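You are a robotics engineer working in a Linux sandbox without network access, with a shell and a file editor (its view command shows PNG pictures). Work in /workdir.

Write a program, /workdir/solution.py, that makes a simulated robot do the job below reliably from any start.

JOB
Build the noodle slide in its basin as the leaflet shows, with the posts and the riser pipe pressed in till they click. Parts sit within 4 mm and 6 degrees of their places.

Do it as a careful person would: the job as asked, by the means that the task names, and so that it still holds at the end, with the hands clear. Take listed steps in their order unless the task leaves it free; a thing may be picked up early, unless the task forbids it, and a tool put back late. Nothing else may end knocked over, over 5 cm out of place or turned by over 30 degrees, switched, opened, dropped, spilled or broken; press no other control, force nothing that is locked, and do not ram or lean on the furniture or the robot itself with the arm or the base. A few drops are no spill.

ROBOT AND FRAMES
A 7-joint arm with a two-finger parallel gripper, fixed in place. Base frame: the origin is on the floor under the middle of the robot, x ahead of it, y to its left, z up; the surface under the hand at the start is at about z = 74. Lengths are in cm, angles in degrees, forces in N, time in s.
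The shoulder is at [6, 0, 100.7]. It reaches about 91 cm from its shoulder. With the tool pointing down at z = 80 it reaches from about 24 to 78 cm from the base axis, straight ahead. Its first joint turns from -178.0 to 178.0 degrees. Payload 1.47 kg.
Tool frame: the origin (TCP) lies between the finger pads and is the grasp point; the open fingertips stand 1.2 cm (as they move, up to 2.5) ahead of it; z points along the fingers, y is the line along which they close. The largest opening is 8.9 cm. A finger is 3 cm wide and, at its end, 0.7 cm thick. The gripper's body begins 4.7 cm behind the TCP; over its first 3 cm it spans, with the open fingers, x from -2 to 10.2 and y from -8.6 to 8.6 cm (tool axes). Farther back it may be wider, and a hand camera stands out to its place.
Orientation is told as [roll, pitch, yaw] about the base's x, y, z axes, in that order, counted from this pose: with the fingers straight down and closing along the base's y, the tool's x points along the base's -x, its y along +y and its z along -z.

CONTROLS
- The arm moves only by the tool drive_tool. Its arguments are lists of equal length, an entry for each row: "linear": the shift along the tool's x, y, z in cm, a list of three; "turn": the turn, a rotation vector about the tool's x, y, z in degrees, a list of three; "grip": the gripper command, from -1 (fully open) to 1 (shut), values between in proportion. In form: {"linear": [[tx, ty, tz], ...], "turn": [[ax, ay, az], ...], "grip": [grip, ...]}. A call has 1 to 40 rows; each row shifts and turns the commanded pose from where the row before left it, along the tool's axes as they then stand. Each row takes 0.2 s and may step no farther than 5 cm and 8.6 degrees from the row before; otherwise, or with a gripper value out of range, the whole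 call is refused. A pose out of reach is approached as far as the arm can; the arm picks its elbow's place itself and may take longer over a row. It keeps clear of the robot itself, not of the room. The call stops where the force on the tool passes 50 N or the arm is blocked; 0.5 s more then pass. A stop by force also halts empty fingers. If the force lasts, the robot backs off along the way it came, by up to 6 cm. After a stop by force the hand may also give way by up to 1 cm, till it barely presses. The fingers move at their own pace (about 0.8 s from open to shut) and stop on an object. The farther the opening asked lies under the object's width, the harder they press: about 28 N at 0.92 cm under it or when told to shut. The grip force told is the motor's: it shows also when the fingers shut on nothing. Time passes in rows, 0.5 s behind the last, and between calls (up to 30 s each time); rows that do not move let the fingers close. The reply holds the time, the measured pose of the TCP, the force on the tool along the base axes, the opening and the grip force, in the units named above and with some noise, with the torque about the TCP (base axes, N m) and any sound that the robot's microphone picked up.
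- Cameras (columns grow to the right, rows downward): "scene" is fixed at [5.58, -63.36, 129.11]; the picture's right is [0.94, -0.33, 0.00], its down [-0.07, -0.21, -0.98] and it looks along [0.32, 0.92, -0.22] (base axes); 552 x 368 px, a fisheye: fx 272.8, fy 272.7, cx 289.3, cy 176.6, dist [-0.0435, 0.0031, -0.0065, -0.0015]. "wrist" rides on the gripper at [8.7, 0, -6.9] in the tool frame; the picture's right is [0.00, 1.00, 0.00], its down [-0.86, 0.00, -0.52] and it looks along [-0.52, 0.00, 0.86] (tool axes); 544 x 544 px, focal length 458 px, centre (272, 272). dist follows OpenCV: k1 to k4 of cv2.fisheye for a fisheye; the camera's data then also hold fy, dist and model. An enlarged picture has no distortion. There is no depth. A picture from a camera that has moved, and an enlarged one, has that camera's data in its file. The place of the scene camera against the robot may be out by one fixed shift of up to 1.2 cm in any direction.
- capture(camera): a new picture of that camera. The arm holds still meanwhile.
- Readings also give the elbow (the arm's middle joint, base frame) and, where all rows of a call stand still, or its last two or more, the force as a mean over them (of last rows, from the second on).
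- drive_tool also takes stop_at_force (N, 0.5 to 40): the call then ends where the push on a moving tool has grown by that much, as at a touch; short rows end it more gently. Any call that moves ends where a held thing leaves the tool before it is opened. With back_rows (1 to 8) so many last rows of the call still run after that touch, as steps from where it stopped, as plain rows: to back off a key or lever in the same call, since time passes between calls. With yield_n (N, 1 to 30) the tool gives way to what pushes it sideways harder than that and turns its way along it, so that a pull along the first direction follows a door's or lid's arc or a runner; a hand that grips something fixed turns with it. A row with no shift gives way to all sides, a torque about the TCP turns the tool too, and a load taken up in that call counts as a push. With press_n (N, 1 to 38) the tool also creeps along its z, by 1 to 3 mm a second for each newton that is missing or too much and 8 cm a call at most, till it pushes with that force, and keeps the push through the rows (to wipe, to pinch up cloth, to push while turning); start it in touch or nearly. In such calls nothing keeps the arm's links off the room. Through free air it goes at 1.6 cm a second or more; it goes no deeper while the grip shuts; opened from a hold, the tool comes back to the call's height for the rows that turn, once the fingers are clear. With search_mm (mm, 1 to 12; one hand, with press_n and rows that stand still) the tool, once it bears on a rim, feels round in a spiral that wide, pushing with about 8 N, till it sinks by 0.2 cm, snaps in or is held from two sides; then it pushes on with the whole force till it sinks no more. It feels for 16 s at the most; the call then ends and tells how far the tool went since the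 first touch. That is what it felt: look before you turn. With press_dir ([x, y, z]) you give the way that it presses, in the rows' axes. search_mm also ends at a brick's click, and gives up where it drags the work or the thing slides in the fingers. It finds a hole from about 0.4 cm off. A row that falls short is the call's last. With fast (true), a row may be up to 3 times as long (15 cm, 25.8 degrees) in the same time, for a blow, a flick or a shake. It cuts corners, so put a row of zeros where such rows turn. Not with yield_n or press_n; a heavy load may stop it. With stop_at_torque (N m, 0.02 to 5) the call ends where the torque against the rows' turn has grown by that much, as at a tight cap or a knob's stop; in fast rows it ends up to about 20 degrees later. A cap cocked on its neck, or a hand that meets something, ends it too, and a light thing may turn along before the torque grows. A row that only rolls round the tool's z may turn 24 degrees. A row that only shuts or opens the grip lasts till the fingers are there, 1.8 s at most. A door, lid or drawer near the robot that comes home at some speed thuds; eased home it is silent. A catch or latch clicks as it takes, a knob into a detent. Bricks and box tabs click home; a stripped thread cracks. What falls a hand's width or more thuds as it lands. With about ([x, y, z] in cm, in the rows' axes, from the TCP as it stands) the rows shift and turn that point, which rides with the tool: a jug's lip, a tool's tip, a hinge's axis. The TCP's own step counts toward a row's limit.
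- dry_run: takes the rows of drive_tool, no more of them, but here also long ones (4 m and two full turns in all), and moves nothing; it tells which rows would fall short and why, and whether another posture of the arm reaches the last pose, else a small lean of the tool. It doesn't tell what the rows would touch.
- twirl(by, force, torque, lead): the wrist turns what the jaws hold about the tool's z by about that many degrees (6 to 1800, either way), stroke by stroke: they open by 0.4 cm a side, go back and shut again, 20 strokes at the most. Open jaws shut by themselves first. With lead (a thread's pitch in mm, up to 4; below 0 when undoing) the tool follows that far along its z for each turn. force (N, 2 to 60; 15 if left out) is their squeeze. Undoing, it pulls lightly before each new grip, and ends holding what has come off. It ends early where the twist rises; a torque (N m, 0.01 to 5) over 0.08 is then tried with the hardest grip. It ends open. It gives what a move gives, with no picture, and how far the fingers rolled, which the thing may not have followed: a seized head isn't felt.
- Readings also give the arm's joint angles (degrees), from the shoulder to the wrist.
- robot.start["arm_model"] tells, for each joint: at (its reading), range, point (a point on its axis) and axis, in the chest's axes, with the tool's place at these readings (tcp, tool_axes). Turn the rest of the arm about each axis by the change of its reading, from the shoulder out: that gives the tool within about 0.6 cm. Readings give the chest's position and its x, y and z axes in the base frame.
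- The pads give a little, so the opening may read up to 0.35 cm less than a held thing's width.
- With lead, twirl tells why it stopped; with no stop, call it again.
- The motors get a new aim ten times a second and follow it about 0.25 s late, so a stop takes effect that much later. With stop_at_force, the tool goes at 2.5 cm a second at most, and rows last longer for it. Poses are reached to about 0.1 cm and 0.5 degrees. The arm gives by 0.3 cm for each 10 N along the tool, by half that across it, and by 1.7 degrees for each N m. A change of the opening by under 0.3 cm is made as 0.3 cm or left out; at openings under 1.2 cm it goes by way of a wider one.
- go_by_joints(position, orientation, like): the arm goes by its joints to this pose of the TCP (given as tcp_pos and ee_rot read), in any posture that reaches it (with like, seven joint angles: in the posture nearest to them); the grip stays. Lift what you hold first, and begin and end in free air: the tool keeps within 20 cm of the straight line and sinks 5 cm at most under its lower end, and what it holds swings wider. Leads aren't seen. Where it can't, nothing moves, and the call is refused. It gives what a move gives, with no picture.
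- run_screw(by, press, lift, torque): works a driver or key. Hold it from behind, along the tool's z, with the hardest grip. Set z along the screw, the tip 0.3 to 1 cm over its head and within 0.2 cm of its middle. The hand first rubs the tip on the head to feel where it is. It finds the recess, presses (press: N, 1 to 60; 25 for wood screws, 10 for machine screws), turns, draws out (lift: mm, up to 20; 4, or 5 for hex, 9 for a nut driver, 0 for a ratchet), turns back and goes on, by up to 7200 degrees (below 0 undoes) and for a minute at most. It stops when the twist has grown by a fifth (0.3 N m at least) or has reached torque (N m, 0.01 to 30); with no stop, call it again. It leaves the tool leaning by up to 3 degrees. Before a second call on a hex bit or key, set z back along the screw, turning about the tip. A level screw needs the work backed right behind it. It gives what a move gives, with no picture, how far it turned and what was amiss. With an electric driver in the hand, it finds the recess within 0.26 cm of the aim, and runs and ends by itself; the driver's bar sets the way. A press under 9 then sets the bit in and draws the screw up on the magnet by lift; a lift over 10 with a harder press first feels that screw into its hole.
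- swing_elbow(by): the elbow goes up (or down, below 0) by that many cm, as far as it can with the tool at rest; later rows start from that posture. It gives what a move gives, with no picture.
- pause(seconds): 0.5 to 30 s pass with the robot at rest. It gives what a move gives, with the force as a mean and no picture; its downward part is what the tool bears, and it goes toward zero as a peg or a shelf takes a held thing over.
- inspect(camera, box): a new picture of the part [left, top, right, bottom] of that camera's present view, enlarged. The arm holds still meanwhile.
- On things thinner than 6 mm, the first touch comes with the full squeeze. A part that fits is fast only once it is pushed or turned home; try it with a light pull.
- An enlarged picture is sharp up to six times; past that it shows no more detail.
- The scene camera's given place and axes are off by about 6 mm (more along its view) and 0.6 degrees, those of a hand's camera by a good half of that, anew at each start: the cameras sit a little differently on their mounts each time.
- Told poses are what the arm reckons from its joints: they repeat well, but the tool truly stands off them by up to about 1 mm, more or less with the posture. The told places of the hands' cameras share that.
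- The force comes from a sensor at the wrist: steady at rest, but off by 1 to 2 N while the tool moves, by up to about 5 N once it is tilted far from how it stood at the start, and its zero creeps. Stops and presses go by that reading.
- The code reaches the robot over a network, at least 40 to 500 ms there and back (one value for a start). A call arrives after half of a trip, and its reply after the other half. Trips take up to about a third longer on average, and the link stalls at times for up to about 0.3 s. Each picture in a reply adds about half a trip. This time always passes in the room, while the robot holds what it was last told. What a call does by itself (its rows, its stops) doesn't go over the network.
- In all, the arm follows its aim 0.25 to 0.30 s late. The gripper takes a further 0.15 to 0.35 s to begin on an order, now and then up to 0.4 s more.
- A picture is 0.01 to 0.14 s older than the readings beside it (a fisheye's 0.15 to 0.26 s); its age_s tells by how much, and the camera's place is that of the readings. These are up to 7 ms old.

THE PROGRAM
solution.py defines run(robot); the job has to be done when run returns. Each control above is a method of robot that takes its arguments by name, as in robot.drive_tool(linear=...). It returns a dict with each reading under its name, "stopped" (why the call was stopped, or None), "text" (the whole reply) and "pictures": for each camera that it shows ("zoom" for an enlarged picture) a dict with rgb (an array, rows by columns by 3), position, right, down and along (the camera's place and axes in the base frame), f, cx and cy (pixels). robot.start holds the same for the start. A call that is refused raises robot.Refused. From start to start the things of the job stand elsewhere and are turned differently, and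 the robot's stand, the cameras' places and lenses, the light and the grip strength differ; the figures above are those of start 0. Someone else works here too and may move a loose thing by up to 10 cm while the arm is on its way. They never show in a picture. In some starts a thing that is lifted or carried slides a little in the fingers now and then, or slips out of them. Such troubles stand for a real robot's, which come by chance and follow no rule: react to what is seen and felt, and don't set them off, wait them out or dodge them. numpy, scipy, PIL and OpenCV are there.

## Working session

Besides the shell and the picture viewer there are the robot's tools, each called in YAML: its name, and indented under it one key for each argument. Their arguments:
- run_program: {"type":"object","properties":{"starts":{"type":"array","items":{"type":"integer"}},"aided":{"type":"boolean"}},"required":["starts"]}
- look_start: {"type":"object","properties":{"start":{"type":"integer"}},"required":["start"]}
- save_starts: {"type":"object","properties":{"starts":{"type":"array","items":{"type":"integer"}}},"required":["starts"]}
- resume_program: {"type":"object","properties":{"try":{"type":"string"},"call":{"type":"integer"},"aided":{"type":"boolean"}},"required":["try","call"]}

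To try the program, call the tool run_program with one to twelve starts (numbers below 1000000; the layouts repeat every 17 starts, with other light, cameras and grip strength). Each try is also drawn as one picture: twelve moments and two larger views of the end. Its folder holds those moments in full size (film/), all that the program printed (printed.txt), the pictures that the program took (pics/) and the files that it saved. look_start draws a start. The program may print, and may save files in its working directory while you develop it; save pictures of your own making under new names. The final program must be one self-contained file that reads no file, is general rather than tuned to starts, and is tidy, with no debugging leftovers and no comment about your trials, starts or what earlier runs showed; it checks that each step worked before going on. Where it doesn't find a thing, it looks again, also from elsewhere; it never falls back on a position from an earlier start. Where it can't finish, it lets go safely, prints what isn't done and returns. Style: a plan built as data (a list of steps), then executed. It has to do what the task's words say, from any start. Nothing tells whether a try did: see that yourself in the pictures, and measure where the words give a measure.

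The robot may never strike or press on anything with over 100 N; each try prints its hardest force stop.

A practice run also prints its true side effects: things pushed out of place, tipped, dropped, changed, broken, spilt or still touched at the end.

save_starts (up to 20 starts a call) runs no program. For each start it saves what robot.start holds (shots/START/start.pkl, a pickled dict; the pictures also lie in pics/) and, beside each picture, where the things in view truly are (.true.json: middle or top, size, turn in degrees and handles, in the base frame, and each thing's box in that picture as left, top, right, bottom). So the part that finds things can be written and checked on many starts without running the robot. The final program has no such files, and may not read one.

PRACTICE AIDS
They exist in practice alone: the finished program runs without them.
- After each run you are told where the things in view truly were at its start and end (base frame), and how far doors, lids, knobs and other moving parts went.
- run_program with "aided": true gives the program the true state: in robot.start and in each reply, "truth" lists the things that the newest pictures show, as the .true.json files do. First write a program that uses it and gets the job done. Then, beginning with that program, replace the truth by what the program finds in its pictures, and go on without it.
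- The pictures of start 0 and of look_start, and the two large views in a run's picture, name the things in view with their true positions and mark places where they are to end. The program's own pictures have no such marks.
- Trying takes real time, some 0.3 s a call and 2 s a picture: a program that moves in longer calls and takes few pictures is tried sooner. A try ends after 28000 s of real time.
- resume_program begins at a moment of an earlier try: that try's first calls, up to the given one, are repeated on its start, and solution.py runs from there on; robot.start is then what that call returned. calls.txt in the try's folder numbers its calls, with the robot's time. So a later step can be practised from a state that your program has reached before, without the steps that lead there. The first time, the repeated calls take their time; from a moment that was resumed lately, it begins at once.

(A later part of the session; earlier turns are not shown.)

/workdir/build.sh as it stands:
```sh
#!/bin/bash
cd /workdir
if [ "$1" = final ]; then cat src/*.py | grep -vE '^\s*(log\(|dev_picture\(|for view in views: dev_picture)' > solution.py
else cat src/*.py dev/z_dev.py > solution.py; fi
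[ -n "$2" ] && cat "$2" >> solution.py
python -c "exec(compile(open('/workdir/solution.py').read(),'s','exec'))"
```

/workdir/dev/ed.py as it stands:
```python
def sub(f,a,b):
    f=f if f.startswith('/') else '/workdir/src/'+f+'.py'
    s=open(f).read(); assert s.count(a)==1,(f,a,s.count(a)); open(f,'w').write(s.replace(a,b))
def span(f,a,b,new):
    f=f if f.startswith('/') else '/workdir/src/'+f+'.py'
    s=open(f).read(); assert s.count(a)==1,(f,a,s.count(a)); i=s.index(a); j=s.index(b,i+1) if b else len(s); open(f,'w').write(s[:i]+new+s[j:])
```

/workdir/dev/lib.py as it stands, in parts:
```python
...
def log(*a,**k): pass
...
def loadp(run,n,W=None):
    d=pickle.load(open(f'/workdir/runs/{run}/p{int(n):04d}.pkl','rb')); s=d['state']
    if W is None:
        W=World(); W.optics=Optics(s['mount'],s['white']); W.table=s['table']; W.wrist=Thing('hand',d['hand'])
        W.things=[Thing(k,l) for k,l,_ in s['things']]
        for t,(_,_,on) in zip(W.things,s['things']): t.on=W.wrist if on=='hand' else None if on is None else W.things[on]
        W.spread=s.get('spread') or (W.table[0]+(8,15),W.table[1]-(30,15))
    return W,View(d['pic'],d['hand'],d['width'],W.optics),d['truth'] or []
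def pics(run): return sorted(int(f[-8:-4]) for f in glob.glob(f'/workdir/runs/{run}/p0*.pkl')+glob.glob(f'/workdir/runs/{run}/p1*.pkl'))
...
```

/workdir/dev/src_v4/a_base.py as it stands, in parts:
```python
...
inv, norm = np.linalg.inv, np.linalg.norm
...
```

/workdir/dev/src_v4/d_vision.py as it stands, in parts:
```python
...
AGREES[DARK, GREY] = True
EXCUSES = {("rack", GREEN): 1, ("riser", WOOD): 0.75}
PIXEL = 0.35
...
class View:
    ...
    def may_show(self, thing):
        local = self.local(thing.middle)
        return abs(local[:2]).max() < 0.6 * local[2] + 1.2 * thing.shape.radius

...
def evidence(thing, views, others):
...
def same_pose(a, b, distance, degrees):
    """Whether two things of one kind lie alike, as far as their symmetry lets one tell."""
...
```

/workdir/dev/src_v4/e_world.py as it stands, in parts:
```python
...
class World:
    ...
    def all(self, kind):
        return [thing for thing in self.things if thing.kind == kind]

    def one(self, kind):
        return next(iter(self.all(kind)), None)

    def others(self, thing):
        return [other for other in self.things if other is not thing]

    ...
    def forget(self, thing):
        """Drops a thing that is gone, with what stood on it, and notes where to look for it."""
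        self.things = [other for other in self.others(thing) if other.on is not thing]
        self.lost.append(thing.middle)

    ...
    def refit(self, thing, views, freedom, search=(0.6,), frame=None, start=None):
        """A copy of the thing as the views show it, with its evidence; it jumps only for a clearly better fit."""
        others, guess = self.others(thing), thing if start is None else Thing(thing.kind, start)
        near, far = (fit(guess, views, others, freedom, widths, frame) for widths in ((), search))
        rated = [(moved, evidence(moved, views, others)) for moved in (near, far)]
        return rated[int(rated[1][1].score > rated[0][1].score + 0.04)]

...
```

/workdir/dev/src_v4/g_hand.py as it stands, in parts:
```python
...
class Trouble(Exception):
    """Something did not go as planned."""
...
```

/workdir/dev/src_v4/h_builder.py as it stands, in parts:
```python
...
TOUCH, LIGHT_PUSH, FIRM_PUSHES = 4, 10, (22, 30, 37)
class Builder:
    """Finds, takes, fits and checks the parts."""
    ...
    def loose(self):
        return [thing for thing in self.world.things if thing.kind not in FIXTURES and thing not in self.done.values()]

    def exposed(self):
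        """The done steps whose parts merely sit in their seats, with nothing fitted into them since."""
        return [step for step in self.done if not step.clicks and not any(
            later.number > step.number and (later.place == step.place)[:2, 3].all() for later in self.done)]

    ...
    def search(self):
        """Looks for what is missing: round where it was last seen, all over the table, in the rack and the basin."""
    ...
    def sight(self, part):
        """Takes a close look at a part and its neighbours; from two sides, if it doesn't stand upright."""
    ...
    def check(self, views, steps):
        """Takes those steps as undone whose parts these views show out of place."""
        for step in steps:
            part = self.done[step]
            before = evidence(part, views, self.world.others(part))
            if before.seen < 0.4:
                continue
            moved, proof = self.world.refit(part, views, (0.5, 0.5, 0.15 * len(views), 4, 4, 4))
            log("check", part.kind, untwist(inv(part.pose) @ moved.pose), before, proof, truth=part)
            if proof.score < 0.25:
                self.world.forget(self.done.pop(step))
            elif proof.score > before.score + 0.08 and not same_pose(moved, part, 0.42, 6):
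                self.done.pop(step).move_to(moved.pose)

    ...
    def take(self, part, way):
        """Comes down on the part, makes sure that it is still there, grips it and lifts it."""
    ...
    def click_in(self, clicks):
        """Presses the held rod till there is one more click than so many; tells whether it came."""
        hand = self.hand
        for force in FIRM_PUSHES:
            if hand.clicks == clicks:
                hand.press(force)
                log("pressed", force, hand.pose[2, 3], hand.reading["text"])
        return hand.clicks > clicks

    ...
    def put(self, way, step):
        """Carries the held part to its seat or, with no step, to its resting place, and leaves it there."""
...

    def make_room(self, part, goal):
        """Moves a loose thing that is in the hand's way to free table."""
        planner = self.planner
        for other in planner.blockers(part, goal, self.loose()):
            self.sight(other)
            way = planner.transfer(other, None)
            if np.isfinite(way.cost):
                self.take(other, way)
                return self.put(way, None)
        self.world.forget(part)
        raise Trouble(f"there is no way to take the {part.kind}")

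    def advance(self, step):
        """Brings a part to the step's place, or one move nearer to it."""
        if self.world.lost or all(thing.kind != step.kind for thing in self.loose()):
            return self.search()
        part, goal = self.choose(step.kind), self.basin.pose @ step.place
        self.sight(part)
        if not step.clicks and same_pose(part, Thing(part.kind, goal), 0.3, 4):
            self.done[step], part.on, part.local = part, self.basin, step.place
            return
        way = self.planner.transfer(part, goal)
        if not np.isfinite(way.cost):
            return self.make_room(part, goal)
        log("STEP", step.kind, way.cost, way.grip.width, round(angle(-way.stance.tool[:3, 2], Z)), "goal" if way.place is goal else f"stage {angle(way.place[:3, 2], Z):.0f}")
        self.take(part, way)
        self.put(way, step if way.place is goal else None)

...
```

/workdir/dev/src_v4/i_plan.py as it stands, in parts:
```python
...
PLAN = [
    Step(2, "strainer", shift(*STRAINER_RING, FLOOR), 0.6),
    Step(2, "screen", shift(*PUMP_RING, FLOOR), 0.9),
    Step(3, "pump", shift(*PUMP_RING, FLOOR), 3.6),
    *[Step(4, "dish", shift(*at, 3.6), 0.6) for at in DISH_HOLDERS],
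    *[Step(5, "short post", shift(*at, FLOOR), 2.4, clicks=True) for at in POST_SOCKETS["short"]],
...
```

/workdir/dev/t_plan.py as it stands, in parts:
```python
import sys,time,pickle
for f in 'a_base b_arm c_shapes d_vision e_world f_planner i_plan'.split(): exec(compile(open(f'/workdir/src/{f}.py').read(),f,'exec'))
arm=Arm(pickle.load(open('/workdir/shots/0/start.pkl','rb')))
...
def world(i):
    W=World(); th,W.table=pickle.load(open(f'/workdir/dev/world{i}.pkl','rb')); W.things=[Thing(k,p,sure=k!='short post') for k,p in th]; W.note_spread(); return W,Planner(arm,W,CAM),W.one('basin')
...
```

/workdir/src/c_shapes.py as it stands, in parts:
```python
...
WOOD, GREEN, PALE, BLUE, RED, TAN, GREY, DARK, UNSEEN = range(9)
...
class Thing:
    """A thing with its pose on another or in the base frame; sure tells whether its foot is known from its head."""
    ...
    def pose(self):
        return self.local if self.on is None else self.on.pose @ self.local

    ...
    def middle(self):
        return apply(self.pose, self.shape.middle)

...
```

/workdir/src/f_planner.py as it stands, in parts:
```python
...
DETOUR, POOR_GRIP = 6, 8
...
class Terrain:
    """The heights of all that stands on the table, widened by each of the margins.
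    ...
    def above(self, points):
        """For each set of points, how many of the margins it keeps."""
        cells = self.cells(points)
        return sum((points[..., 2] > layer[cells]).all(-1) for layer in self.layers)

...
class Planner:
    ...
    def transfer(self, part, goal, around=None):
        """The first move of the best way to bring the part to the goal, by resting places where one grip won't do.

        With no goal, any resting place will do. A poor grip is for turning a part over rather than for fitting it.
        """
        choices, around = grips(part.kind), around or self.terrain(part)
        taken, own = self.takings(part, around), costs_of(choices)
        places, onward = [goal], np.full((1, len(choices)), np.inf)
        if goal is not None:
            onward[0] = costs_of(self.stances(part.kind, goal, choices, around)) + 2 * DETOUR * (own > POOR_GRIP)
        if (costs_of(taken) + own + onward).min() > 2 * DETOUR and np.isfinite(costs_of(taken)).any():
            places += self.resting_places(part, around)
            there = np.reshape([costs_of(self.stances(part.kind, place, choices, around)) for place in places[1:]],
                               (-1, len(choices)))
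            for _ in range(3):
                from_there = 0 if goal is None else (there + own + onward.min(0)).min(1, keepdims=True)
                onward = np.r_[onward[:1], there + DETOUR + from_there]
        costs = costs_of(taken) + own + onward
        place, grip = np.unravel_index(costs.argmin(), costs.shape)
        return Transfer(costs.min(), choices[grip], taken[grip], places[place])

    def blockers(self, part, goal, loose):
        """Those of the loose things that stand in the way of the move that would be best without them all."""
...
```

```bash
cd /workdir && PYTHONPATH=dev python - <<'EOF'
from ed import *
sub('d_vision','EXCUSES = {("rack", GREEN): 1, ("riser", WOOD): 0.75}','EXCUSES = {("rack", GREEN): 1, ("riser", WOOD): 0.75, ("long chute", TAN): 0.75, ("short chute", TAN): 0.75}')
sub('f_planner','+ 2 * DETOUR * (own > POOR_GRIP)','+ 8 * DETOUR * (own > POOR_GRIP)')
sub('h_builder','(0.5, 0.5, 0.15 * len(views), 4, 4, 4))','(0.5, 0.5, 0.15 * len(views), 4, 4, 4), (1.2, 0.5))')
sub('h_builder','''        """Presses the held rod till there is one more click than so many; tells whether it came."""
        hand = self.hand
        for force in FIRM_PUSHES:
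''','''        """Presses the held rod till there is one more click than so many; tells whether it came.

        A rod that may be the wrong way up is spared the hardest push.
        """
        hand = self.hand
        for force in FIRM_PUSHES if self.held.sure else FIRM_PUSHES[:-1]:
''')
span('h_builder','    def make_room(self, part, goal):','    def advance(self, step):','''    def cover_of(self, part):
        """The part of a done step that has to come off first, for the way straight up from this one to be free."""
        for upper in (self.done[step] for step in self.exposed()):
            if upper.middle[2] > part.middle[2] + 2 and not Terrain([upper], self.arm, (0,)).above(part.cloud):
                return self.cover_of(upper) or upper
        return None

    def set_aside(self, part):
        """Moves a part to free table; tells whether there is a way to."""
        self.sight(part)
        way = self.planner.transfer(part, None)
        if np.isfinite(way.cost):
            self.done = {step: other for step, other in self.done.items() if other is not part}
            self.take(part, way)
            self.put(way, None)
        return np.isfinite(way.cost)

    def make_room(self, part, goal):
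        """Moves a loose thing that is in the hand's way."""
        if not any(map(self.set_aside, self.planner.blockers(part, goal, self.loose()))):
            self.world.forget(part)
            raise Trouble(f"there is no way to take the {part.kind}")

''')
sub('h_builder','''        way = self.planner.transfer(part, goal)
        if not np.isfinite(way.cost):
            return self.make_room''','''        cover = self.cover_of(part) or self.cover_of(Thing(part.kind, goal))
        if cover and self.set_aside(cover):
            return
        way = self.planner.transfer(part, goal)
        if not np.isfinite(way.cost):
            return self.make_room''')
EOF
cat > /tmp/t.py <<'EOF'
exec(open('/workdir/dev/lib.py').read())
import re,random
from multiprocessing import Pool
cases=set()
for f in sorted(glob.glob('/workdir/runs/02[01359]_*/log.txt')):
    run=f.split('/')[-2]; have=set(pics(run)); L=open(f).read().split('\n')
    for a,l in zip(L,L[1:]):
        m=re.match(r'#(\d+) \S+ check (.*?) \(',l)
        if m and int(m[1]) in have and re.search('lowered|searched \(',a): cases.add((run,int(m[1]),m[2]))
def job(c):
    run,n,kind=c
    try: W,V,T=loadp(run,n)
    except Exception: return None
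    ts=[t for t in W.all(kind) if t.on is not None and V.may_show(t)]
    if not ts: return None
    t=min(ts,key=lambda t:norm((t.middle-V.hand[:3,3])[:2])); b=evidence(t,[V],W.others(t)); out=[]
    for se in ((0.6,),(1.2,0.5)):
        m,e=W.refit(t,[V],(0.5,0.5,0.15,4,4,4),se)
        out.append(e.score<0.25 or e.score>b.score+0.08 and not same_pose(m,t,0.42,6))
    return c,out,round(e.edges,2),round(b.seen,2)
with Pool(2) as p: R=[r for r in p.map(job,sorted(cases)) if r]
print(len(R),[r for r in R if any(r[1])]); print(sorted((r[2],r[0]) for r in R if 'chute' in r[0][2])[:5], [r for r in R if r[3]<0.4])
EOF
time OMP_NUM_THREADS=1 OPENBLAS_NUM_THREADS=1 python /tmp/t.py 2>&1 | tail -5; cat dev/t_plan.py
```

```text
/tmp/t.py:9: SyntaxWarning: invalid escape sequence '\('
  if m and int(m[1]) in have and re.search('lowered|searched \(',a): cases.add((run,int(m[1]),m[2]))
218 [(('021_start10', 88, 'screen'), [True, True], np.float64(0.68), np.float64(0.91)), (('021_start5', 577, 'long chute'), [True, True], np.float64(0.85), np.float64(0.92)), (('021_start5', 601, 'long chute'), [True, True], np.float64(0.86), np.float64(1.0)), (('021_start5', 623, 'long chute'), [True, True], np.float64(0.85), np.float64(1.0)), (('029_start0', 648, 'long chute'), [True, True], np.float64(0.85), np.float64(0.62))]
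[(np.float64(0.65), ('020_start11', 577, 'short chute')), (np.float64(0.71), ('025_start11', 588, 'long chute')), (np.float64(0.74), ('020_start11', 546, 'long chute')), (np.float64(0.74), ('025_start6', 444, 'long chute')), (np.float64(0.75), ('020_start6', 545, 'long chute'))] []
import sys,time,pickle
for f in 'a_base b_arm c_shapes d_vision e_world f_planner i_plan'.split(): exec(compile(open(f'/workdir/src/{f}.py').read(),f,'exec'))
arm=Arm(pickle.load(open('/workdir/shots/0/start.pkl','rb')))
CAM=pose([8.68,0,-6.93],np.array([[0,1,0],[-0.8558,0,-0.5173],[-0.5173,0,0.8558]]).T)
def lean(T): return angle(-T[:3,2],Z)
def world(i):
    W=World(); th,W.table=pickle.load(open(f'/workdir/dev/world{i}.pkl','rb')); W.things=[Thing(k,p,sure=k!='short post') for k,p in th]; W.note_spread(); return W,Planner(arm,W,CAM),W.one('basin')
def chain(P,part,goal):
    out=[]
    for k in range(5):
        t0=time.time(); way=P.transfer(part,goal)
        if not np.isfinite(way.cost): out.append(f'FAIL {part.middle.round()}'); break
        st=P.stances(part.kind,way.place,[way.grip],P.terrain(part))[0]
        pts=np.r_[hand_points(way.grip.width),apply(inv(way.grip.tool),part.shape.cloud)]
        ter=P.terrain(part); r=P.route(P.overhead(way.stance.tool,pts,ter)[1],P.overhead(st.tool,pts,ter)[1],pts,ter)
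        v=P.viewpoint(part.middle,24,way.stance.tool)
        out.append(f'{way.cost:.0f} w{way.grip.width:.1f} g{way.grip.cost:.0f} take {way.stance.cost:.0f}/{lean(way.stance.tool):.0f}{"s" if way.stance.slide else ""} put {st.cost:.0f}/{lean(st.tool):.0f}{"s" if st.slide else ""}'+(' NOROUTE' if r is None else '')+(' NOVIEW' if v is None else '')+(f' STAGE{angle(way.place[:3,2],Z):.0f}' if way.place is not goal else '')+f' {time.time()-t0:.1f}s')
        part.local=way.place; part.sure=True
        if way.place is goal: break
    return ' > '.join(out)
if __name__=='__main__':
  for i in sys.argv[2:]:
    W,P,b=world(i); print(i)
    for s in PLAN:
        goal=b.pose@s.place; parts=[p for p in W.all(s.kind) if p.on is not b]
        if not parts: continue
        part=parts[0]; start=part.pose; mid=part.middle
        if sys.argv[1]=='tip':
            if len(parts)==1:
              for tilt,turn in list(enumerate(rest_turns(s.kind)))[1:]:
                spot=P.free_spots(part,P.terrain(part))[1]
                part.local=shift(*spot,TABLE)@about(Z,np.random.rand()*360)@part.shape.resting(turn); part.sure=s.kind not in ENDS_ALIKE
                print('  ',s.kind,tilt,chain(P,part,goal))
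            if s.kind=='short post':
                part.local=goal; part.local=part.end_for_end; part.sure=True; print('   flip',chain(P,part,goal))
        else:
            o=chain(P,part,goal)
            if sys.argv[1]=='all' or any(c in o for c in('FAIL','NO','STAGE')) or float(o.split()[0])>9: print('  ',s.kind,o)
        part.local,part.on=s.place,b
real	0m25.129s
user	0m46.953s
sys	0m1.471s
```

```bash
cd /workdir && PYTHONPATH=dev python - <<'EOF'
from ed import *
span('h_builder','    def cover_of(self, part):','    def make_room(self, part, goal):','''    def cover_of(self, part):
        """The thing that has to come off first, if any, for the way straight up from this part to be free."""
        for upper in self.loose() + [self.done[step] for step in self.exposed()]:
            if upper.middle[2] > part.middle[2] + 2 and not Terrain([upper], self.arm, (0,)).above(part.cloud):
                return self.cover_of(upper) or upper
        return None

    def set_aside(self, part):
        """Moves a part to free table; tells whether there is a way to."""
        self.done = {step: other for step, other in self.done.items() if other is not part}
        self.sight(part)
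        way = self.planner.transfer(part, None)
        if np.isfinite(way.cost):
            self.take(part, way)
            self.put(way, None)
        return np.isfinite(way.cost)

''')
sub('h_builder','''        if cover and self.set_aside(cover):''','''        if cover not in (None, part) and self.set_aside(cover):''')
EOF
./build.sh && (OMP_NUM_THREADS=1 python dev/t_plan.py odd 0 1 2 3 4 5 6 7 8 > /tmp/o1 & OMP_NUM_THREADS=1 python dev/t_plan.py odd 9 10 11 12 13 14 15 16 > /tmp/o2; wait; cat /tmp/o1 /tmp/o2)
```

```text
0
   short post 14 w2.0 g3 take 1/30 put 3/60 STAGE0 18.6s > 2 w2.0 g1 take 0/0 put 1/0 3.7s
1
   short post 18 w2.0 g3 take 4/30 put 3/60 STAGE0 18.1s > 2 w2.0 g1 take 0/0 put 1/0 3.5s
   short post 15 w2.0 g3 take 1/30 put 3/60 STAGE0 17.7s > 2 w2.0 g1 take 0/0 put 1/0 3.5s
2
   short post 15 w2.0 g1 take 0/0 put 0/0 STAGE90 17.7s > 8 w2.0 g3 take 1/45 put 3/45 1.8s
3
   short post 16 w2.0 g1 take 0/0 put 0/0 STAGE90 19.0s > 8 w2.0 g3 take 3/60 put 2/30 2.2s
   short post 20 w2.0 g5 take 2/15 put 0/0 STAGE90 18.7s > 8 w2.0 g3 take 1/45 put 3/45 1.9s
4
   short post 12 w2.0 g3 take 2/45 put 7/45 2.3s
   short post 15 w2.0 g3 take 1/30 put 3/60 STAGE0 17.2s > 2 w2.0 g1 take 0/0 put 1/0 3.9s
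   short chute 17 w4.8 g4 take 3/44 put 2/44 STAGE0 17.6s > 2 w4.8 g1 take 0/0 put 1/0 2.4s
5
   short post 17 w2.0 g2 take 0/15 put 0/15 STAGE90 18.2s > 8 w2.0 g3 take 2/60 put 2/30 1.8s
6
   short post 16 w2.0 g1 take 0/0 put 0/0 STAGE90 16.9s > 9 w2.0 g3 take 3/60 put 2/30 1.8s
7
   short post 18 w2.0 g1 take 2/0 put 0/0 STAGE90 16.7s > 8 w2.0 g4 take 3/60 put 1/30 1.9s
   spout 15 w6.2 g5 take 1/30 put 1/30 STAGE0 4.8s > 2 w2.6 g1 take 0/0 put 1/0 0.7s
8
   short post 12 w2.0 g3 take 6/45 put 3/45 16.2s
9
   short post 11 w2.0 g3 take 6/60 put 2/30 2.1s
   short post 15 w2.0 g1 take 0/0 put 0/0 STAGE90 16.6s > 8 w2.0 g3 take 1/45 put 3/45 2.0s
10
   short post 17 w2.0 g2 take 2/0 put 0/0 STAGE90 17.7s > 7 w2.0 g3 take 1/45 put 3/45 1.9s
11
   short post 23 w2.0 g7 take 2/15 put 0/0 STAGE90 16.2s > 8 w2.0 g3 take 1/45 put 3/45 1.9s
   spout 16 w6.2 g5 take 2/45 put 1/45 STAGE0 4.9s > 1 w2.6 g1 take 0/0 put 0/0 0.7s
12
   short post 16 w2.0 g1 take 0/0 put 0/0 STAGE90 17.1s > 8 w2.0 g3 take 3/60 put 2/30 2.0s
   short chute 11 w4.8 g6 take 2/31 put 3/31 1.4s
13
   short post 15 w2.0 g3 take 1/30 put 3/60 STAGE0 18.4s > 2 w2.0 g1 take 0/0 put 1/0 3.8s
   short post 21 w2.0 g3 take 3/30 put 1/30 STAGE90 18.6s > 8 w2.0 g4 take 3/60 put 1/30 2.0s
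14
   short post 20 w2.0 g5 take 1/15 put 0/15 STAGE90 17.3s > 8 w2.0 g4 take 3/60 put 1/30 1.9s
   short post 15 w2.0 g2 take 0/0 put 0/0 STAGE90 16.2s > 7 w2.0 g3 take 2/45 put 2/45 1.9s
15
   short post 18 w2.0 g2 take 2/0 put 0/0 STAGE90 16.5s > 8 w2.0 g3 take 3/60 put 2/30 1.9s
   short post 15 w2.0 g1 take 0/0 put 0/0 STAGE90 16.5s > 8 w2.0 g4 take 3/60 put 1/30 1.9s
16
   short post 10 w2.0 g3 take 2/45 put 4/45 2.1s
   short post 15 w2.0 g3 take 1/30 put 2/60 STAGE0 17.9s > 2 w2.0 g1 take 0/0 put 1/0 3.7s
```

```bash
cd /workdir && ./build.sh && grep -n "def cover_of\|def set_aside\|WALL = \|8 \* DETOUR" solution.py && tail -3 solution.py | cut -c1-100 && ls runs | tail -2 && df -h . | tail -1
```

```text
146:SLOPE, WALL = 4, 0.35
1356:            onward[0] = costs_of(self.stances(part.kind, goal, choices, around)) + 8 * DETOUR * (own > POOR_GRIP)
1856:    def cover_of(self, part):
1863:    def set_aside(self, part):
        log(traceback.format_exc()); print(traceback.format_exc()[-120:])
    if DEV.get('truths'): verify()
    log('END', round(time.time() - DEV['t0']), 'cpu', round(time.process_time()), 'MB', __import__('
029_start4
029_start5
/dev/vda        252G   12G   70G  15% /
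```

run_program:
  starts: [23,24,25,26,27,28]
  aided: false

```text
start 23: the program ran to its end; ended at 1598 s after 964 calls; force stops 0; side effects: none; picture: runs/030_start23/film.png
truly, at the start (base frame, cm): noodle basin middle [44.9, 15.7, 76.1], turned -90.0 degrees; short chute middle [58.3, 63.2, 76.5], turned 80.0 degrees; long chute middle [48.1, 44.9, 76.7], turned 15.0 degrees; relish dish middle [32.1, 39.0, 75.6], turned -14.0 degrees; relish dish middle [30.8, 46.7, 75.6], turned 21.0 degrees; relish dish middle [32.9, 56.6, 75.6], turned -83.0 degrees; pump screen middle [36.1, -8.9, 75.8], turned 0.0 degrees; water pump middle [39.4, -33.3, 77.6], turned 155.0 degrees; pump spout middle [31.2, 67.5, 75.8], turned -32.0 degrees; noodle strainer middle [39.8, -19.7, 76.2], turned 149.0 degrees; short post middle [64.1, -0.3, 75.0], turned 58.0 degrees; short post middle [48.1, -8.3, 75.0], turned -152.0 degrees; medium post middle [61.3, -24.8, 80.0], turned -66.0 degrees; medium post middle [61.0, -11.3, 80.0], turned -66.0 degrees; tall post middle [63.0, -15.8, 82.3], turned -66.0 degrees; tall post middle [65.1, -20.4, 82.3], turned -66.0 degrees
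truly, at the end (base frame, cm): noodle basin middle [44.9, 15.7, 76.1], turned -90.0 degrees; long chute middle [45.2, 64.2, 76.7], turned 72.0 degrees; short chute middle [58.3, 63.2, 76.5], turned 80.0 degrees; long chute middle [48.1, 44.9, 76.7], turned 15.0 degrees; relish dish middle [32.1, 39.0, 75.6], turned -14.0 degrees; relish dish middle [30.8, 46.7, 75.6], turned 21.0 degrees; relish dish middle [32.9, 56.6, 75.6], turned -83.0 degrees; pump screen middle [52.0, 29.2, 76.6], turned -175.0 degrees; water pump middle [43.0, -33.3, 77.6], turned 152.0 degrees; pump spout middle [31.2, 67.5, 75.8], turned -32.0 degrees; noodle strainer middle [38.7, 26.9, 77.0], turned -82.0 degrees; short post middle [64.1, -0.3, 75.0], turned 58.0 degrees; short post middle [48.1, -8.3, 75.0], turned -152.0 degrees; medium post middle [56.9, -33.4, 75.0], turned -180.0 degrees; medium post middle [34.5, -27.4, 75.0], turned -90.0 degrees; tall post middle [64.9, 18.8, 75.0], turned 0.0 degrees
Stopping: too many attempts.
Not done: step 3 (pump), step 4 (dish), step 4 (dish), step 4 (dish), step 5 (short post), step 5 (short post), step 6 (medium post), step 6 (medium post), step 7 (riser), step 7 (tall post), step 7 (tall post), step 8 (long chute), step 9 (short chute), step 10 (long chute), step 11 (spout)

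start 24: the program ran to its end; ended at 1507 s after 866 calls; force stops 0; side effects: none; picture: runs/030_start24/film.png
truly, at the start (base frame, cm): noodle basin middle [46.5, 20.5, 76.1], turned -79.0 degrees; long chute middle [44.4, 45.2, 76.7], turned -179.0 degrees; short chute middle [37.4, 67.3, 76.5], turned 148.0 degrees; long chute middle [44.7, 52.9, 76.7], turned -176.0 degrees; relish dish middle [25.6, 35.8, 75.6], turned -149.0 degrees; relish dish middle [24.7, 65.4, 75.6], turned -78.0 degrees; relish dish middle [21.5, 54.2, 75.6], turned 35.0 degrees; pump screen middle [31.6, -21.5, 75.8], turned -45.0 degrees; water pump middle [70.1, -20.7, 77.6], turned 38.0 degrees; pump spout middle [54.9, 63.4, 75.8], turned 165.0 degrees; noodle strainer middle [38.7, -8.9, 76.2], turned -88.0 degrees; short post middle [42.3, -28.1, 75.0], turned -32.0 degrees; short post middle [60.9, -7.3, 75.0], turned 155.0 degrees; medium post middle [48.1, -17.5, 80.0], turned -90.0 degrees; medium post middle [53.3, -5.0, 80.0], turned -90.0 degrees; tall post middle [53.3, -10.0, 82.3], turned -90.0 degrees
truly, at the end (base frame, cm): noodle basin middle [46.5, 20.5, 76.1], turned -79.0 degrees; long chute middle [44.4, 45.2, 76.7], turned -179.0 degrees; short chute middle [37.4, 67.3, 76.5], turned 148.0 degrees; long chute middle [44.7, 52.9, 76.7], turned -176.0 degrees; relish dish middle [25.6, 35.8, 75.6], turned -149.0 degrees; relish dish middle [24.7, 65.4, 75.6], turned -78.0 degrees; relish dish middle [21.5, 54.2, 75.6], turned 35.0 degrees; pump screen middle [50.8, 35.1, 76.6], turned -32.0 degrees; water pump middle [29.6, -28.2, 77.6], turned 65.0 degrees; pump spout middle [54.9, 63.4, 75.8], turned 165.0 degrees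; noodle strainer middle [38.3, 30.3, 77.0], turned 69.0 degrees; short post middle [42.3, -28.1, 75.0], turned -32.0 degrees; short post middle [60.9, -7.3, 75.0], turned 155.0 degrees; medium post middle [35.5, -8.2, 75.0], turned 135.0 degrees; medium post middle [39.6, -16.2, 75.0], turned 180.0 degrees; tall post middle [65.3, -13.8, 75.0], turned -90.0 degrees
Trying again: the pump is not where it was.
Stopping: too many attempts.
Not done: step 3 (pump), step 4 (dish), step 4 (dish), step 4 (dish), step 5 (short post), step 5 (short post), step 6 (medium post), step 6 (medium post), step 7 (riser), step 7 (tall post), step 7 (tall post), step 8 (long chute), step 9 (short chute), step 10 (long chute), step 11 (spout)

start 25: the program ran to its end; ended at 1497 s after 854 calls; force stops 0; side effects: none; picture: runs/030_start25/film.png
truly, at the start (base frame, cm): noodle basin middle [42.9, 15.3, 76.1], turned -91.0 degrees; long chute middle [59.9, 30.6, 76.7], turned -90.0 degrees; short chute middle [61.6, 62.9, 76.5], turned 70.0 degrees; long chute middle [50.7, 47.5, 76.7], turned 180.0 degrees; relish dish middle [41.4, 54.6, 75.6], turned 65.0 degrees; relish dish middle [36.6, 65.7, 75.6], turned 76.0 degrees; relish dish middle [34.0, 46.0, 75.6], turned 164.0 degrees; pump screen middle [60.3, -34.3, 75.8], turned 131.0 degrees; water pump middle [66.0, -15.1, 77.6], turned -140.0 degrees; pump spout middle [44.5, 39.6, 75.8], turned -169.0 degrees; noodle strainer middle [35.5, -14.9, 76.2], turned -120.0 degrees; short post middle [59.4, 6.8, 75.0], turned -15.0 degrees; short post middle [40.6, -25.3, 75.0], turned 83.0 degrees; medium post middle [53.1, -22.5, 80.0], turned -90.0 degrees; medium post middle [58.3, -10.0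, 80.0], turned -90.0 degrees; tall post middle [58.3, -15.0, 82.3], turned -90.0 degrees
truly, at the end (base frame, cm): noodle basin middle [42.9, 15.3, 76.1], turned -91.0 degrees; long chute middle [59.9, 30.6, 76.7], turned -90.0 degrees; short chute middle [61.6, 62.9, 76.5], turned 70.0 degrees; long chute middle [50.7, 47.5, 76.7], turned 180.0 degrees; relish dish middle [41.4, 54.6, 75.6], turned 65.0 degrees; relish dish middle [36.6, 65.7, 75.6], turned 76.0 degrees; relish dish middle [34.0, 46.0, 75.6], turned 164.0 degrees; pump screen middle [50.1, 28.7, 76.6], turned -118.0 degrees; water pump middle [43.9, -10.3, 77.6], turned -90.0 degrees; pump spout middle [44.5, 39.6, 75.8], turned -169.0 degrees; noodle strainer middle [36.9, 26.7, 77.0], turned 8.0 degrees; short post middle [59.4, 6.8, 75.0], turned -15.0 degrees; short post middle [40.6, -25.3, 75.0], turned 83.0 degrees; medium post middle [34.0, -14.3, 75.0], turned -90.0 degrees; medium post middle [65.8, 13.8, 75.0], turned 0.0 degrees; tall post middle [64.0, -2.3, 75.0], turned 180.0 degrees
Trying again: the pump is not where it was.
Stopping: too many attempts.
Not done: step 3 (pump), step 4 (dish), step 4 (dish), step 4 (dish), step 5 (short post), step 5 (short post), step 6 (medium post), step 6 (medium post), step 7 (riser), step 7 (tall post), step 7 (tall post), step 8 (long chute), step 9 (short chute), step 10 (long chute), step 11 (spout)

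start 26: the program ran to its end; ended at 1725 s after 956 calls; force stops 0; side effects: none; picture: runs/030_start26/film.png
truly, at the start (base frame, cm): noodle basin middle [48.5, 15.5, 76.1], turned -88.0 degrees; long chute middle [52.3, 39.6, 76.7], turned 176.0 degrees; short chute middle [64.0, 56.4, 76.5], turned -172.0 degrees; long chute middle [50.7, 47.5, 76.7], turned 180.0 degrees; relish dish middle [31.2, 31.9, 75.6], turned -49.0 degrees; relish dish middle [32.9, 65.3, 75.6], turned -15.0 degrees; relish dish middle [28.6, 45.9, 75.6], turned -84.0 degrees; pump screen middle [32.7, -15.3, 75.8], turned -128.0 degrees; water pump middle [30.7, -26.1, 77.6], turned -78.0 degrees; pump spout middle [41.5, 62.0, 75.8], turned -156.0 degrees; noodle strainer middle [43.3, -14.5, 76.2], turned -91.0 degrees; short post middle [73.0, -17.9, 75.0], turned -159.0 degrees; short post middle [69.0, -30.3, 75.0], turned -135.0 degrees; medium post middle [54.6, -21.4, 80.0], turned -90.0 degrees; medium post middle [59.7, -8.9, 80.0], turned -90.0 degrees; tall post middle [59.8, -13.9, 82.3], turned -90.0 degrees
truly, at the end (base frame, cm): noodle basin middle [48.5, 15.5, 76.1], turned -88.0 degrees; long chute middle [52.3, 39.6, 76.7], turned 176.0 degrees; short chute middle [64.0, 56.4, 76.5], turned -172.0 degrees; long chute middle [50.7, 47.5, 76.7], turned 180.0 degrees; relish dish middle [31.2, 31.9, 75.6], turned -49.0 degrees; relish dish middle [32.9, 65.3, 75.6], turned -15.0 degrees; relish dish middle [28.6, 45.9, 75.6], turned -84.0 degrees; pump screen middle [55.0, 29.2, 76.6], turned -15.0 degrees; water pump middle [34.7, -16.3, 77.6], turned -74.0 degrees; pump spout middle [41.5, 62.0, 75.8], turned -156.0 degrees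; noodle strainer middle [42.0, 26.4, 77.0], turned -163.0 degrees; short post middle [73.0, -17.9, 75.0], turned -159.0 degrees; short post middle [69.0, -30.3, 75.0], turned -135.0 degrees; medium post middle [47.0, -24.3, 75.0], turned -135.0 degrees; medium post middle [66.6, -10.4, 75.0], turned 180.0 degrees; tall post middle [42.6, -12.3, 75.0], turned -135.0 degrees
Stopping: too many attempts.
Not done: step 3 (pump), step 4 (dish), step 4 (dish), step 4 (dish), step 5 (short post), step 5 (short post), step 6 (medium post), step 6 (medium post), step 7 (riser), step 7 (tall post), step 7 (tall post), step 8 (long chute), step 9 (short chute), step 10 (long chute), step 11 (spout)

start 27: the program ran to its end; ended at 1500 s after 892 calls; force stops 0; side effects: none; picture: runs/030_start27/film.png
truly, at the start (base frame, cm): noodle basin middle [47.2, 12.4, 76.1], turned 20.0 degrees; long chute middle [50.7, 34.5, 76.7], turned 180.0 degrees; short chute middle [61.2, 59.7, 76.5], turned 108.0 degrees; long chute middle [51.6, 41.5, 76.7], turned -175.0 degrees; relish dish middle [48.6, 51.5, 75.6], turned 111.0 degrees; relish dish middle [33.4, 42.2, 75.6], turned -116.0 degrees; relish dish middle [38.7, 53.1, 75.6], turned 91.0 degrees; pump screen middle [31.3, -30.2, 75.8], turned -20.0 degrees; water pump middle [44.6, -26.4, 77.6], turned 92.0 degrees; pump spout middle [40.3, 62.4, 75.8], turned -94.0 degrees; noodle strainer middle [34.8, -15.2, 76.2], turned 117.0 degrees; short post middle [51.3, -9.7, 75.0], turned 21.0 degrees; short post middle [63.9, -21.0, 75.0], turned 144.0 degrees; medium post middle [50.8, -28.4, 80.0], turned -90.0 degrees; medium post middle [56.0, -15.9, 80.0], turned -90.0 degrees; tall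 post middle [56.0, -20.9, 82.3], turned -90.0 degrees
truly, at the end (base frame, cm): noodle basin middle [47.2, 12.4, 76.1], turned 20.0 degrees; long chute middle [50.7, 34.5, 76.7], turned 180.0 degrees; short chute middle [61.2, 59.7, 76.5], turned 108.0 degrees; long chute middle [51.6, 41.5, 76.7], turned -175.0 degrees; relish dish middle [48.6, 51.5, 75.6], turned 111.0 degrees; relish dish middle [33.4, 42.2, 75.6], turned -116.0 degrees; relish dish middle [38.7, 53.1, 75.6], turned 91.0 degrees; pump screen middle [32.1, 14.4, 76.6], turned 100.0 degrees; water pump middle [37.4, -31.0, 77.6], turned 116.0 degrees; pump spout middle [40.3, 62.4, 75.8], turned -94.0 degrees; noodle strainer middle [38.8, 2.7, 77.0], turned 149.0 degrees; short post middle [51.3, -9.7, 75.0], turned 21.0 degrees; short post middle [63.9, -21.0, 75.0], turned 144.0 degrees; medium post middle [65.5, -12.9, 75.0], turned -45.0 degrees; medium post middle [55.4, -2.9, 75.0], turned -90.0 degrees; tall post middle [35.3, 26.8, 75.0], turned 90.0 degrees
Trying again: it slipped out of the fingers.
Stopping: too many attempts.
Not done: step 3 (pump), step 4 (dish), step 4 (dish), step 4 (dish), step 5 (short post), step 5 (short post), step 6 (medium post), step 6 (medium post), step 7 (riser), step 7 (tall post), step 7 (tall post), step 8 (long chute), step 9 (short chute), step 10 (long chute), step 11 (spout)

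start 28: the program ran to its end; ended at 1290 s after 736 calls; force stops 0; side effects: none; picture: runs/030_start28/film.png
truly, at the start (base frame, cm): noodle basin middle [49.6, 21.7, 76.1], turned -91.0 degrees; long chute middle [50.7, 44.5, 76.7], turned 180.0 degrees; short chute middle [57.9, 60.3, 76.5], turned -174.0 degrees; long chute middle [52.4, 53.1, 76.7], turned -180.0 degrees; relish dish middle [28.6, 18.6, 75.6], turned -155.0 degrees; relish dish middle [35.8, 69.6, 75.6], turned -82.0 degrees; relish dish middle [31.7, 59.4, 75.6], turned 180.0 degrees; pump screen middle [28.7, -26.0, 75.8], turned 158.0 degrees; water pump middle [30.6, 0.7, 77.6], turned 154.0 degrees; pump spout middle [47.2, 72.1, 75.8], turned 168.0 degrees; noodle strainer middle [44.6, -30.7, 76.2], turned -101.0 degrees; short post middle [61.7, -5.9, 75.0], turned -161.0 degrees; short post middle [45.2, -4.3, 75.8], turned -89.0 degrees; medium post middle [49.1, -17.3, 80.0], turned -79.0 degrees; medium post middle [51.8, -4.0, 80.0], turned -79.0 degrees; tall post middle [52.7, -8.9, 82.3], turned -79.0 degrees
truly, at the end (base frame, cm): noodle basin middle [49.6, 21.7, 76.1], turned -91.0 degrees; long chute middle [50.7, 44.5, 76.7], turned 180.0 degrees; short chute middle [57.9, 60.3, 76.5], turned -174.0 degrees; long chute middle [52.4, 53.1, 76.7], turned -180.0 degrees; relish dish middle [28.6, 18.6, 75.6], turned -155.0 degrees; relish dish middle [35.8, 69.6, 75.6], turned -82.0 degrees; relish dish middle [31.7, 59.4, 75.6], turned 180.0 degrees; pump screen middle [57.0, 35.0, 76.6], turned -126.0 degrees; water pump middle [36.6, -6.7, 77.6], turned 78.0 degrees; pump spout middle [47.2, 72.1, 75.8], turned 168.0 degrees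; noodle strainer middle [43.7, 32.9, 77.0], turned 24.0 degrees; short post middle [61.7, -5.9, 75.0], turned -161.0 degrees; short post middle [45.2, -4.3, 75.8], turned -89.0 degrees; medium post middle [35.0, 50.9, 75.0], turned -45.0 degrees; medium post middle [36.5, -22.6, 75.0], turned 0.0 degrees; tall post middle [64.6, -16.8, 75.0], turned -45.0 degrees
Trying again: it slipped out of the fingers.
Trying again: it slipped out of the fingers.
Trying again: it slipped out of the fingers.
Stopping: too many attempts.
Not done: step 3 (pump), step 4 (dish), step 4 (dish), step 4 (dish), step 5 (short post), step 5 (short post), step 6 (medium post), step 6 (medium post), step 7 (riser), step 7 (tall post), step 7 (tall post), step 8 (long chute), step 9 (short chute), step 10 (long chute), step 11 (spout)
```

```bash
cd /workdir && grep -E "STEP|gripped|TROUBLE" runs/030_start23/log.txt | cut -c1-70 | head -14
cat > /tmp/t.py <<'EOF'
exec(open('/workdir/dev/t_plan.py').read().split("if __name__")[0])
W,P,b=world(6)
pump=W.one('pump'); riser=W.one('riser')
print('distance',norm((pump.middle-riser.middle)[:2]).round(1),'above riser terrain',Terrain([riser],arm,(0,)).above(pump.cloud),'above EMPTY terrain',Terrain([],arm,(0,)).above(pump.cloud),'lifted 1cm',Terrain([riser],arm,(0,)).above(pump.cloud+Z))
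EOF
python /tmp/t.py
```

```text
#59 105s gripped riser 1.60 F: [-0.4, -0.4, 0.6] | mean force: [-0.4, 
#83 140s STEP strainer 2.21 0.60 0 goal
#92 156s gripped strainer 0.60 F: [0.1, 0.4, 2.4] | mean force: [-0.11
#122 207s gripped tall post 2.00 F: [-0.5, 0.4, -0.7] | mean force: [-
#155 260s gripped tall post 2.00 F: [0.1, -0.6, -0.3] | mean force: [-
#192 319s gripped medium post 2.00 F: [0.0, 0.0, -0.2] | mean force: [
#223 370s gripped medium post 2.00 F: [0.3, -0.4, 1.0] | mean force: [
#246 404s STEP screen 3.97 0.85 0 goal
#254 418s gripped screen 0.85 F: [0.0, -0.3, 0.4] | mean force: [-0.02
#273 448s STEP pump 2.38 2.50 0 goal
#280 458s gripped pump 2.50 F: [0.4, -0.3, 0.0] | mean force: [0.23, -
#307 506s gripped pump 2.50 F: [-0.1, -0.1, 0.0] | mean force: [-0.02,
#321 528s STEP pump 2.38 2.50 0 goal
#328 538s gripped pump 2.50 F: [0.2, -0.6, -0.4] | mean force: [0.13, 
distance 28.9 above riser terrain 0 above EMPTY terrain 0 lifted 1cm 1
```

```bash
cd /workdir && PYTHONPATH=dev python - <<'EOF'
from ed import *
sub('h_builder','not Terrain([upper], self.arm, (0,)).above(part.cloud):','not Terrain([upper], self.arm, (0,)).above(part.cloud + Z):')
EOF
cat > dev/t_cover.py <<'EOF'
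exec(open('/workdir/dev/t_plan.py').read().split("if __name__")[0])
for f in ('g_hand','h_builder'): exec(compile(open(f'/workdir/src/{f}.py').read(),f,'exec'))
bad=0
for i in range(17):
    W,P,b=world(i); B=Builder.__new__(Builder); B.world,B.arm,B.planner,B.done=W,arm,P,{}
    for s in PLAN:
        goal=b.pose@s.place; parts=[p for p in B.loose() if p.kind==s.kind]
        for part in parts:
            c=B.cover_of(part) or B.cover_of(Thing(part.kind,goal))
            if c: bad+=1; print(i,s.kind,'covered by',c.kind,c.middle.round(1),part.middle.round(1))
        if parts: parts[0].local,parts[0].on=s.place,b; B.done[s]=parts[0]
    if i==0:
        for s in B.exposed():
            c=B.cover_of(B.done[s]); print('built:',s.number,s.kind,'<-',c and c.kind)
print('false covers',bad)
EOF
time python dev/t_cover.py; ./build.sh
```

```text
built: 2 strainer <- spout
built: 4 dish <- None
built: 4 dish <- None
built: 4 dish <- None
built: 8 long chute <- spout
built: 9 short chute <- spout
built: 10 long chute <- spout
built: 11 spout <- None
false covers 0
real	0m2.807s
user	0m2.913s
sys	0m0.048s
```

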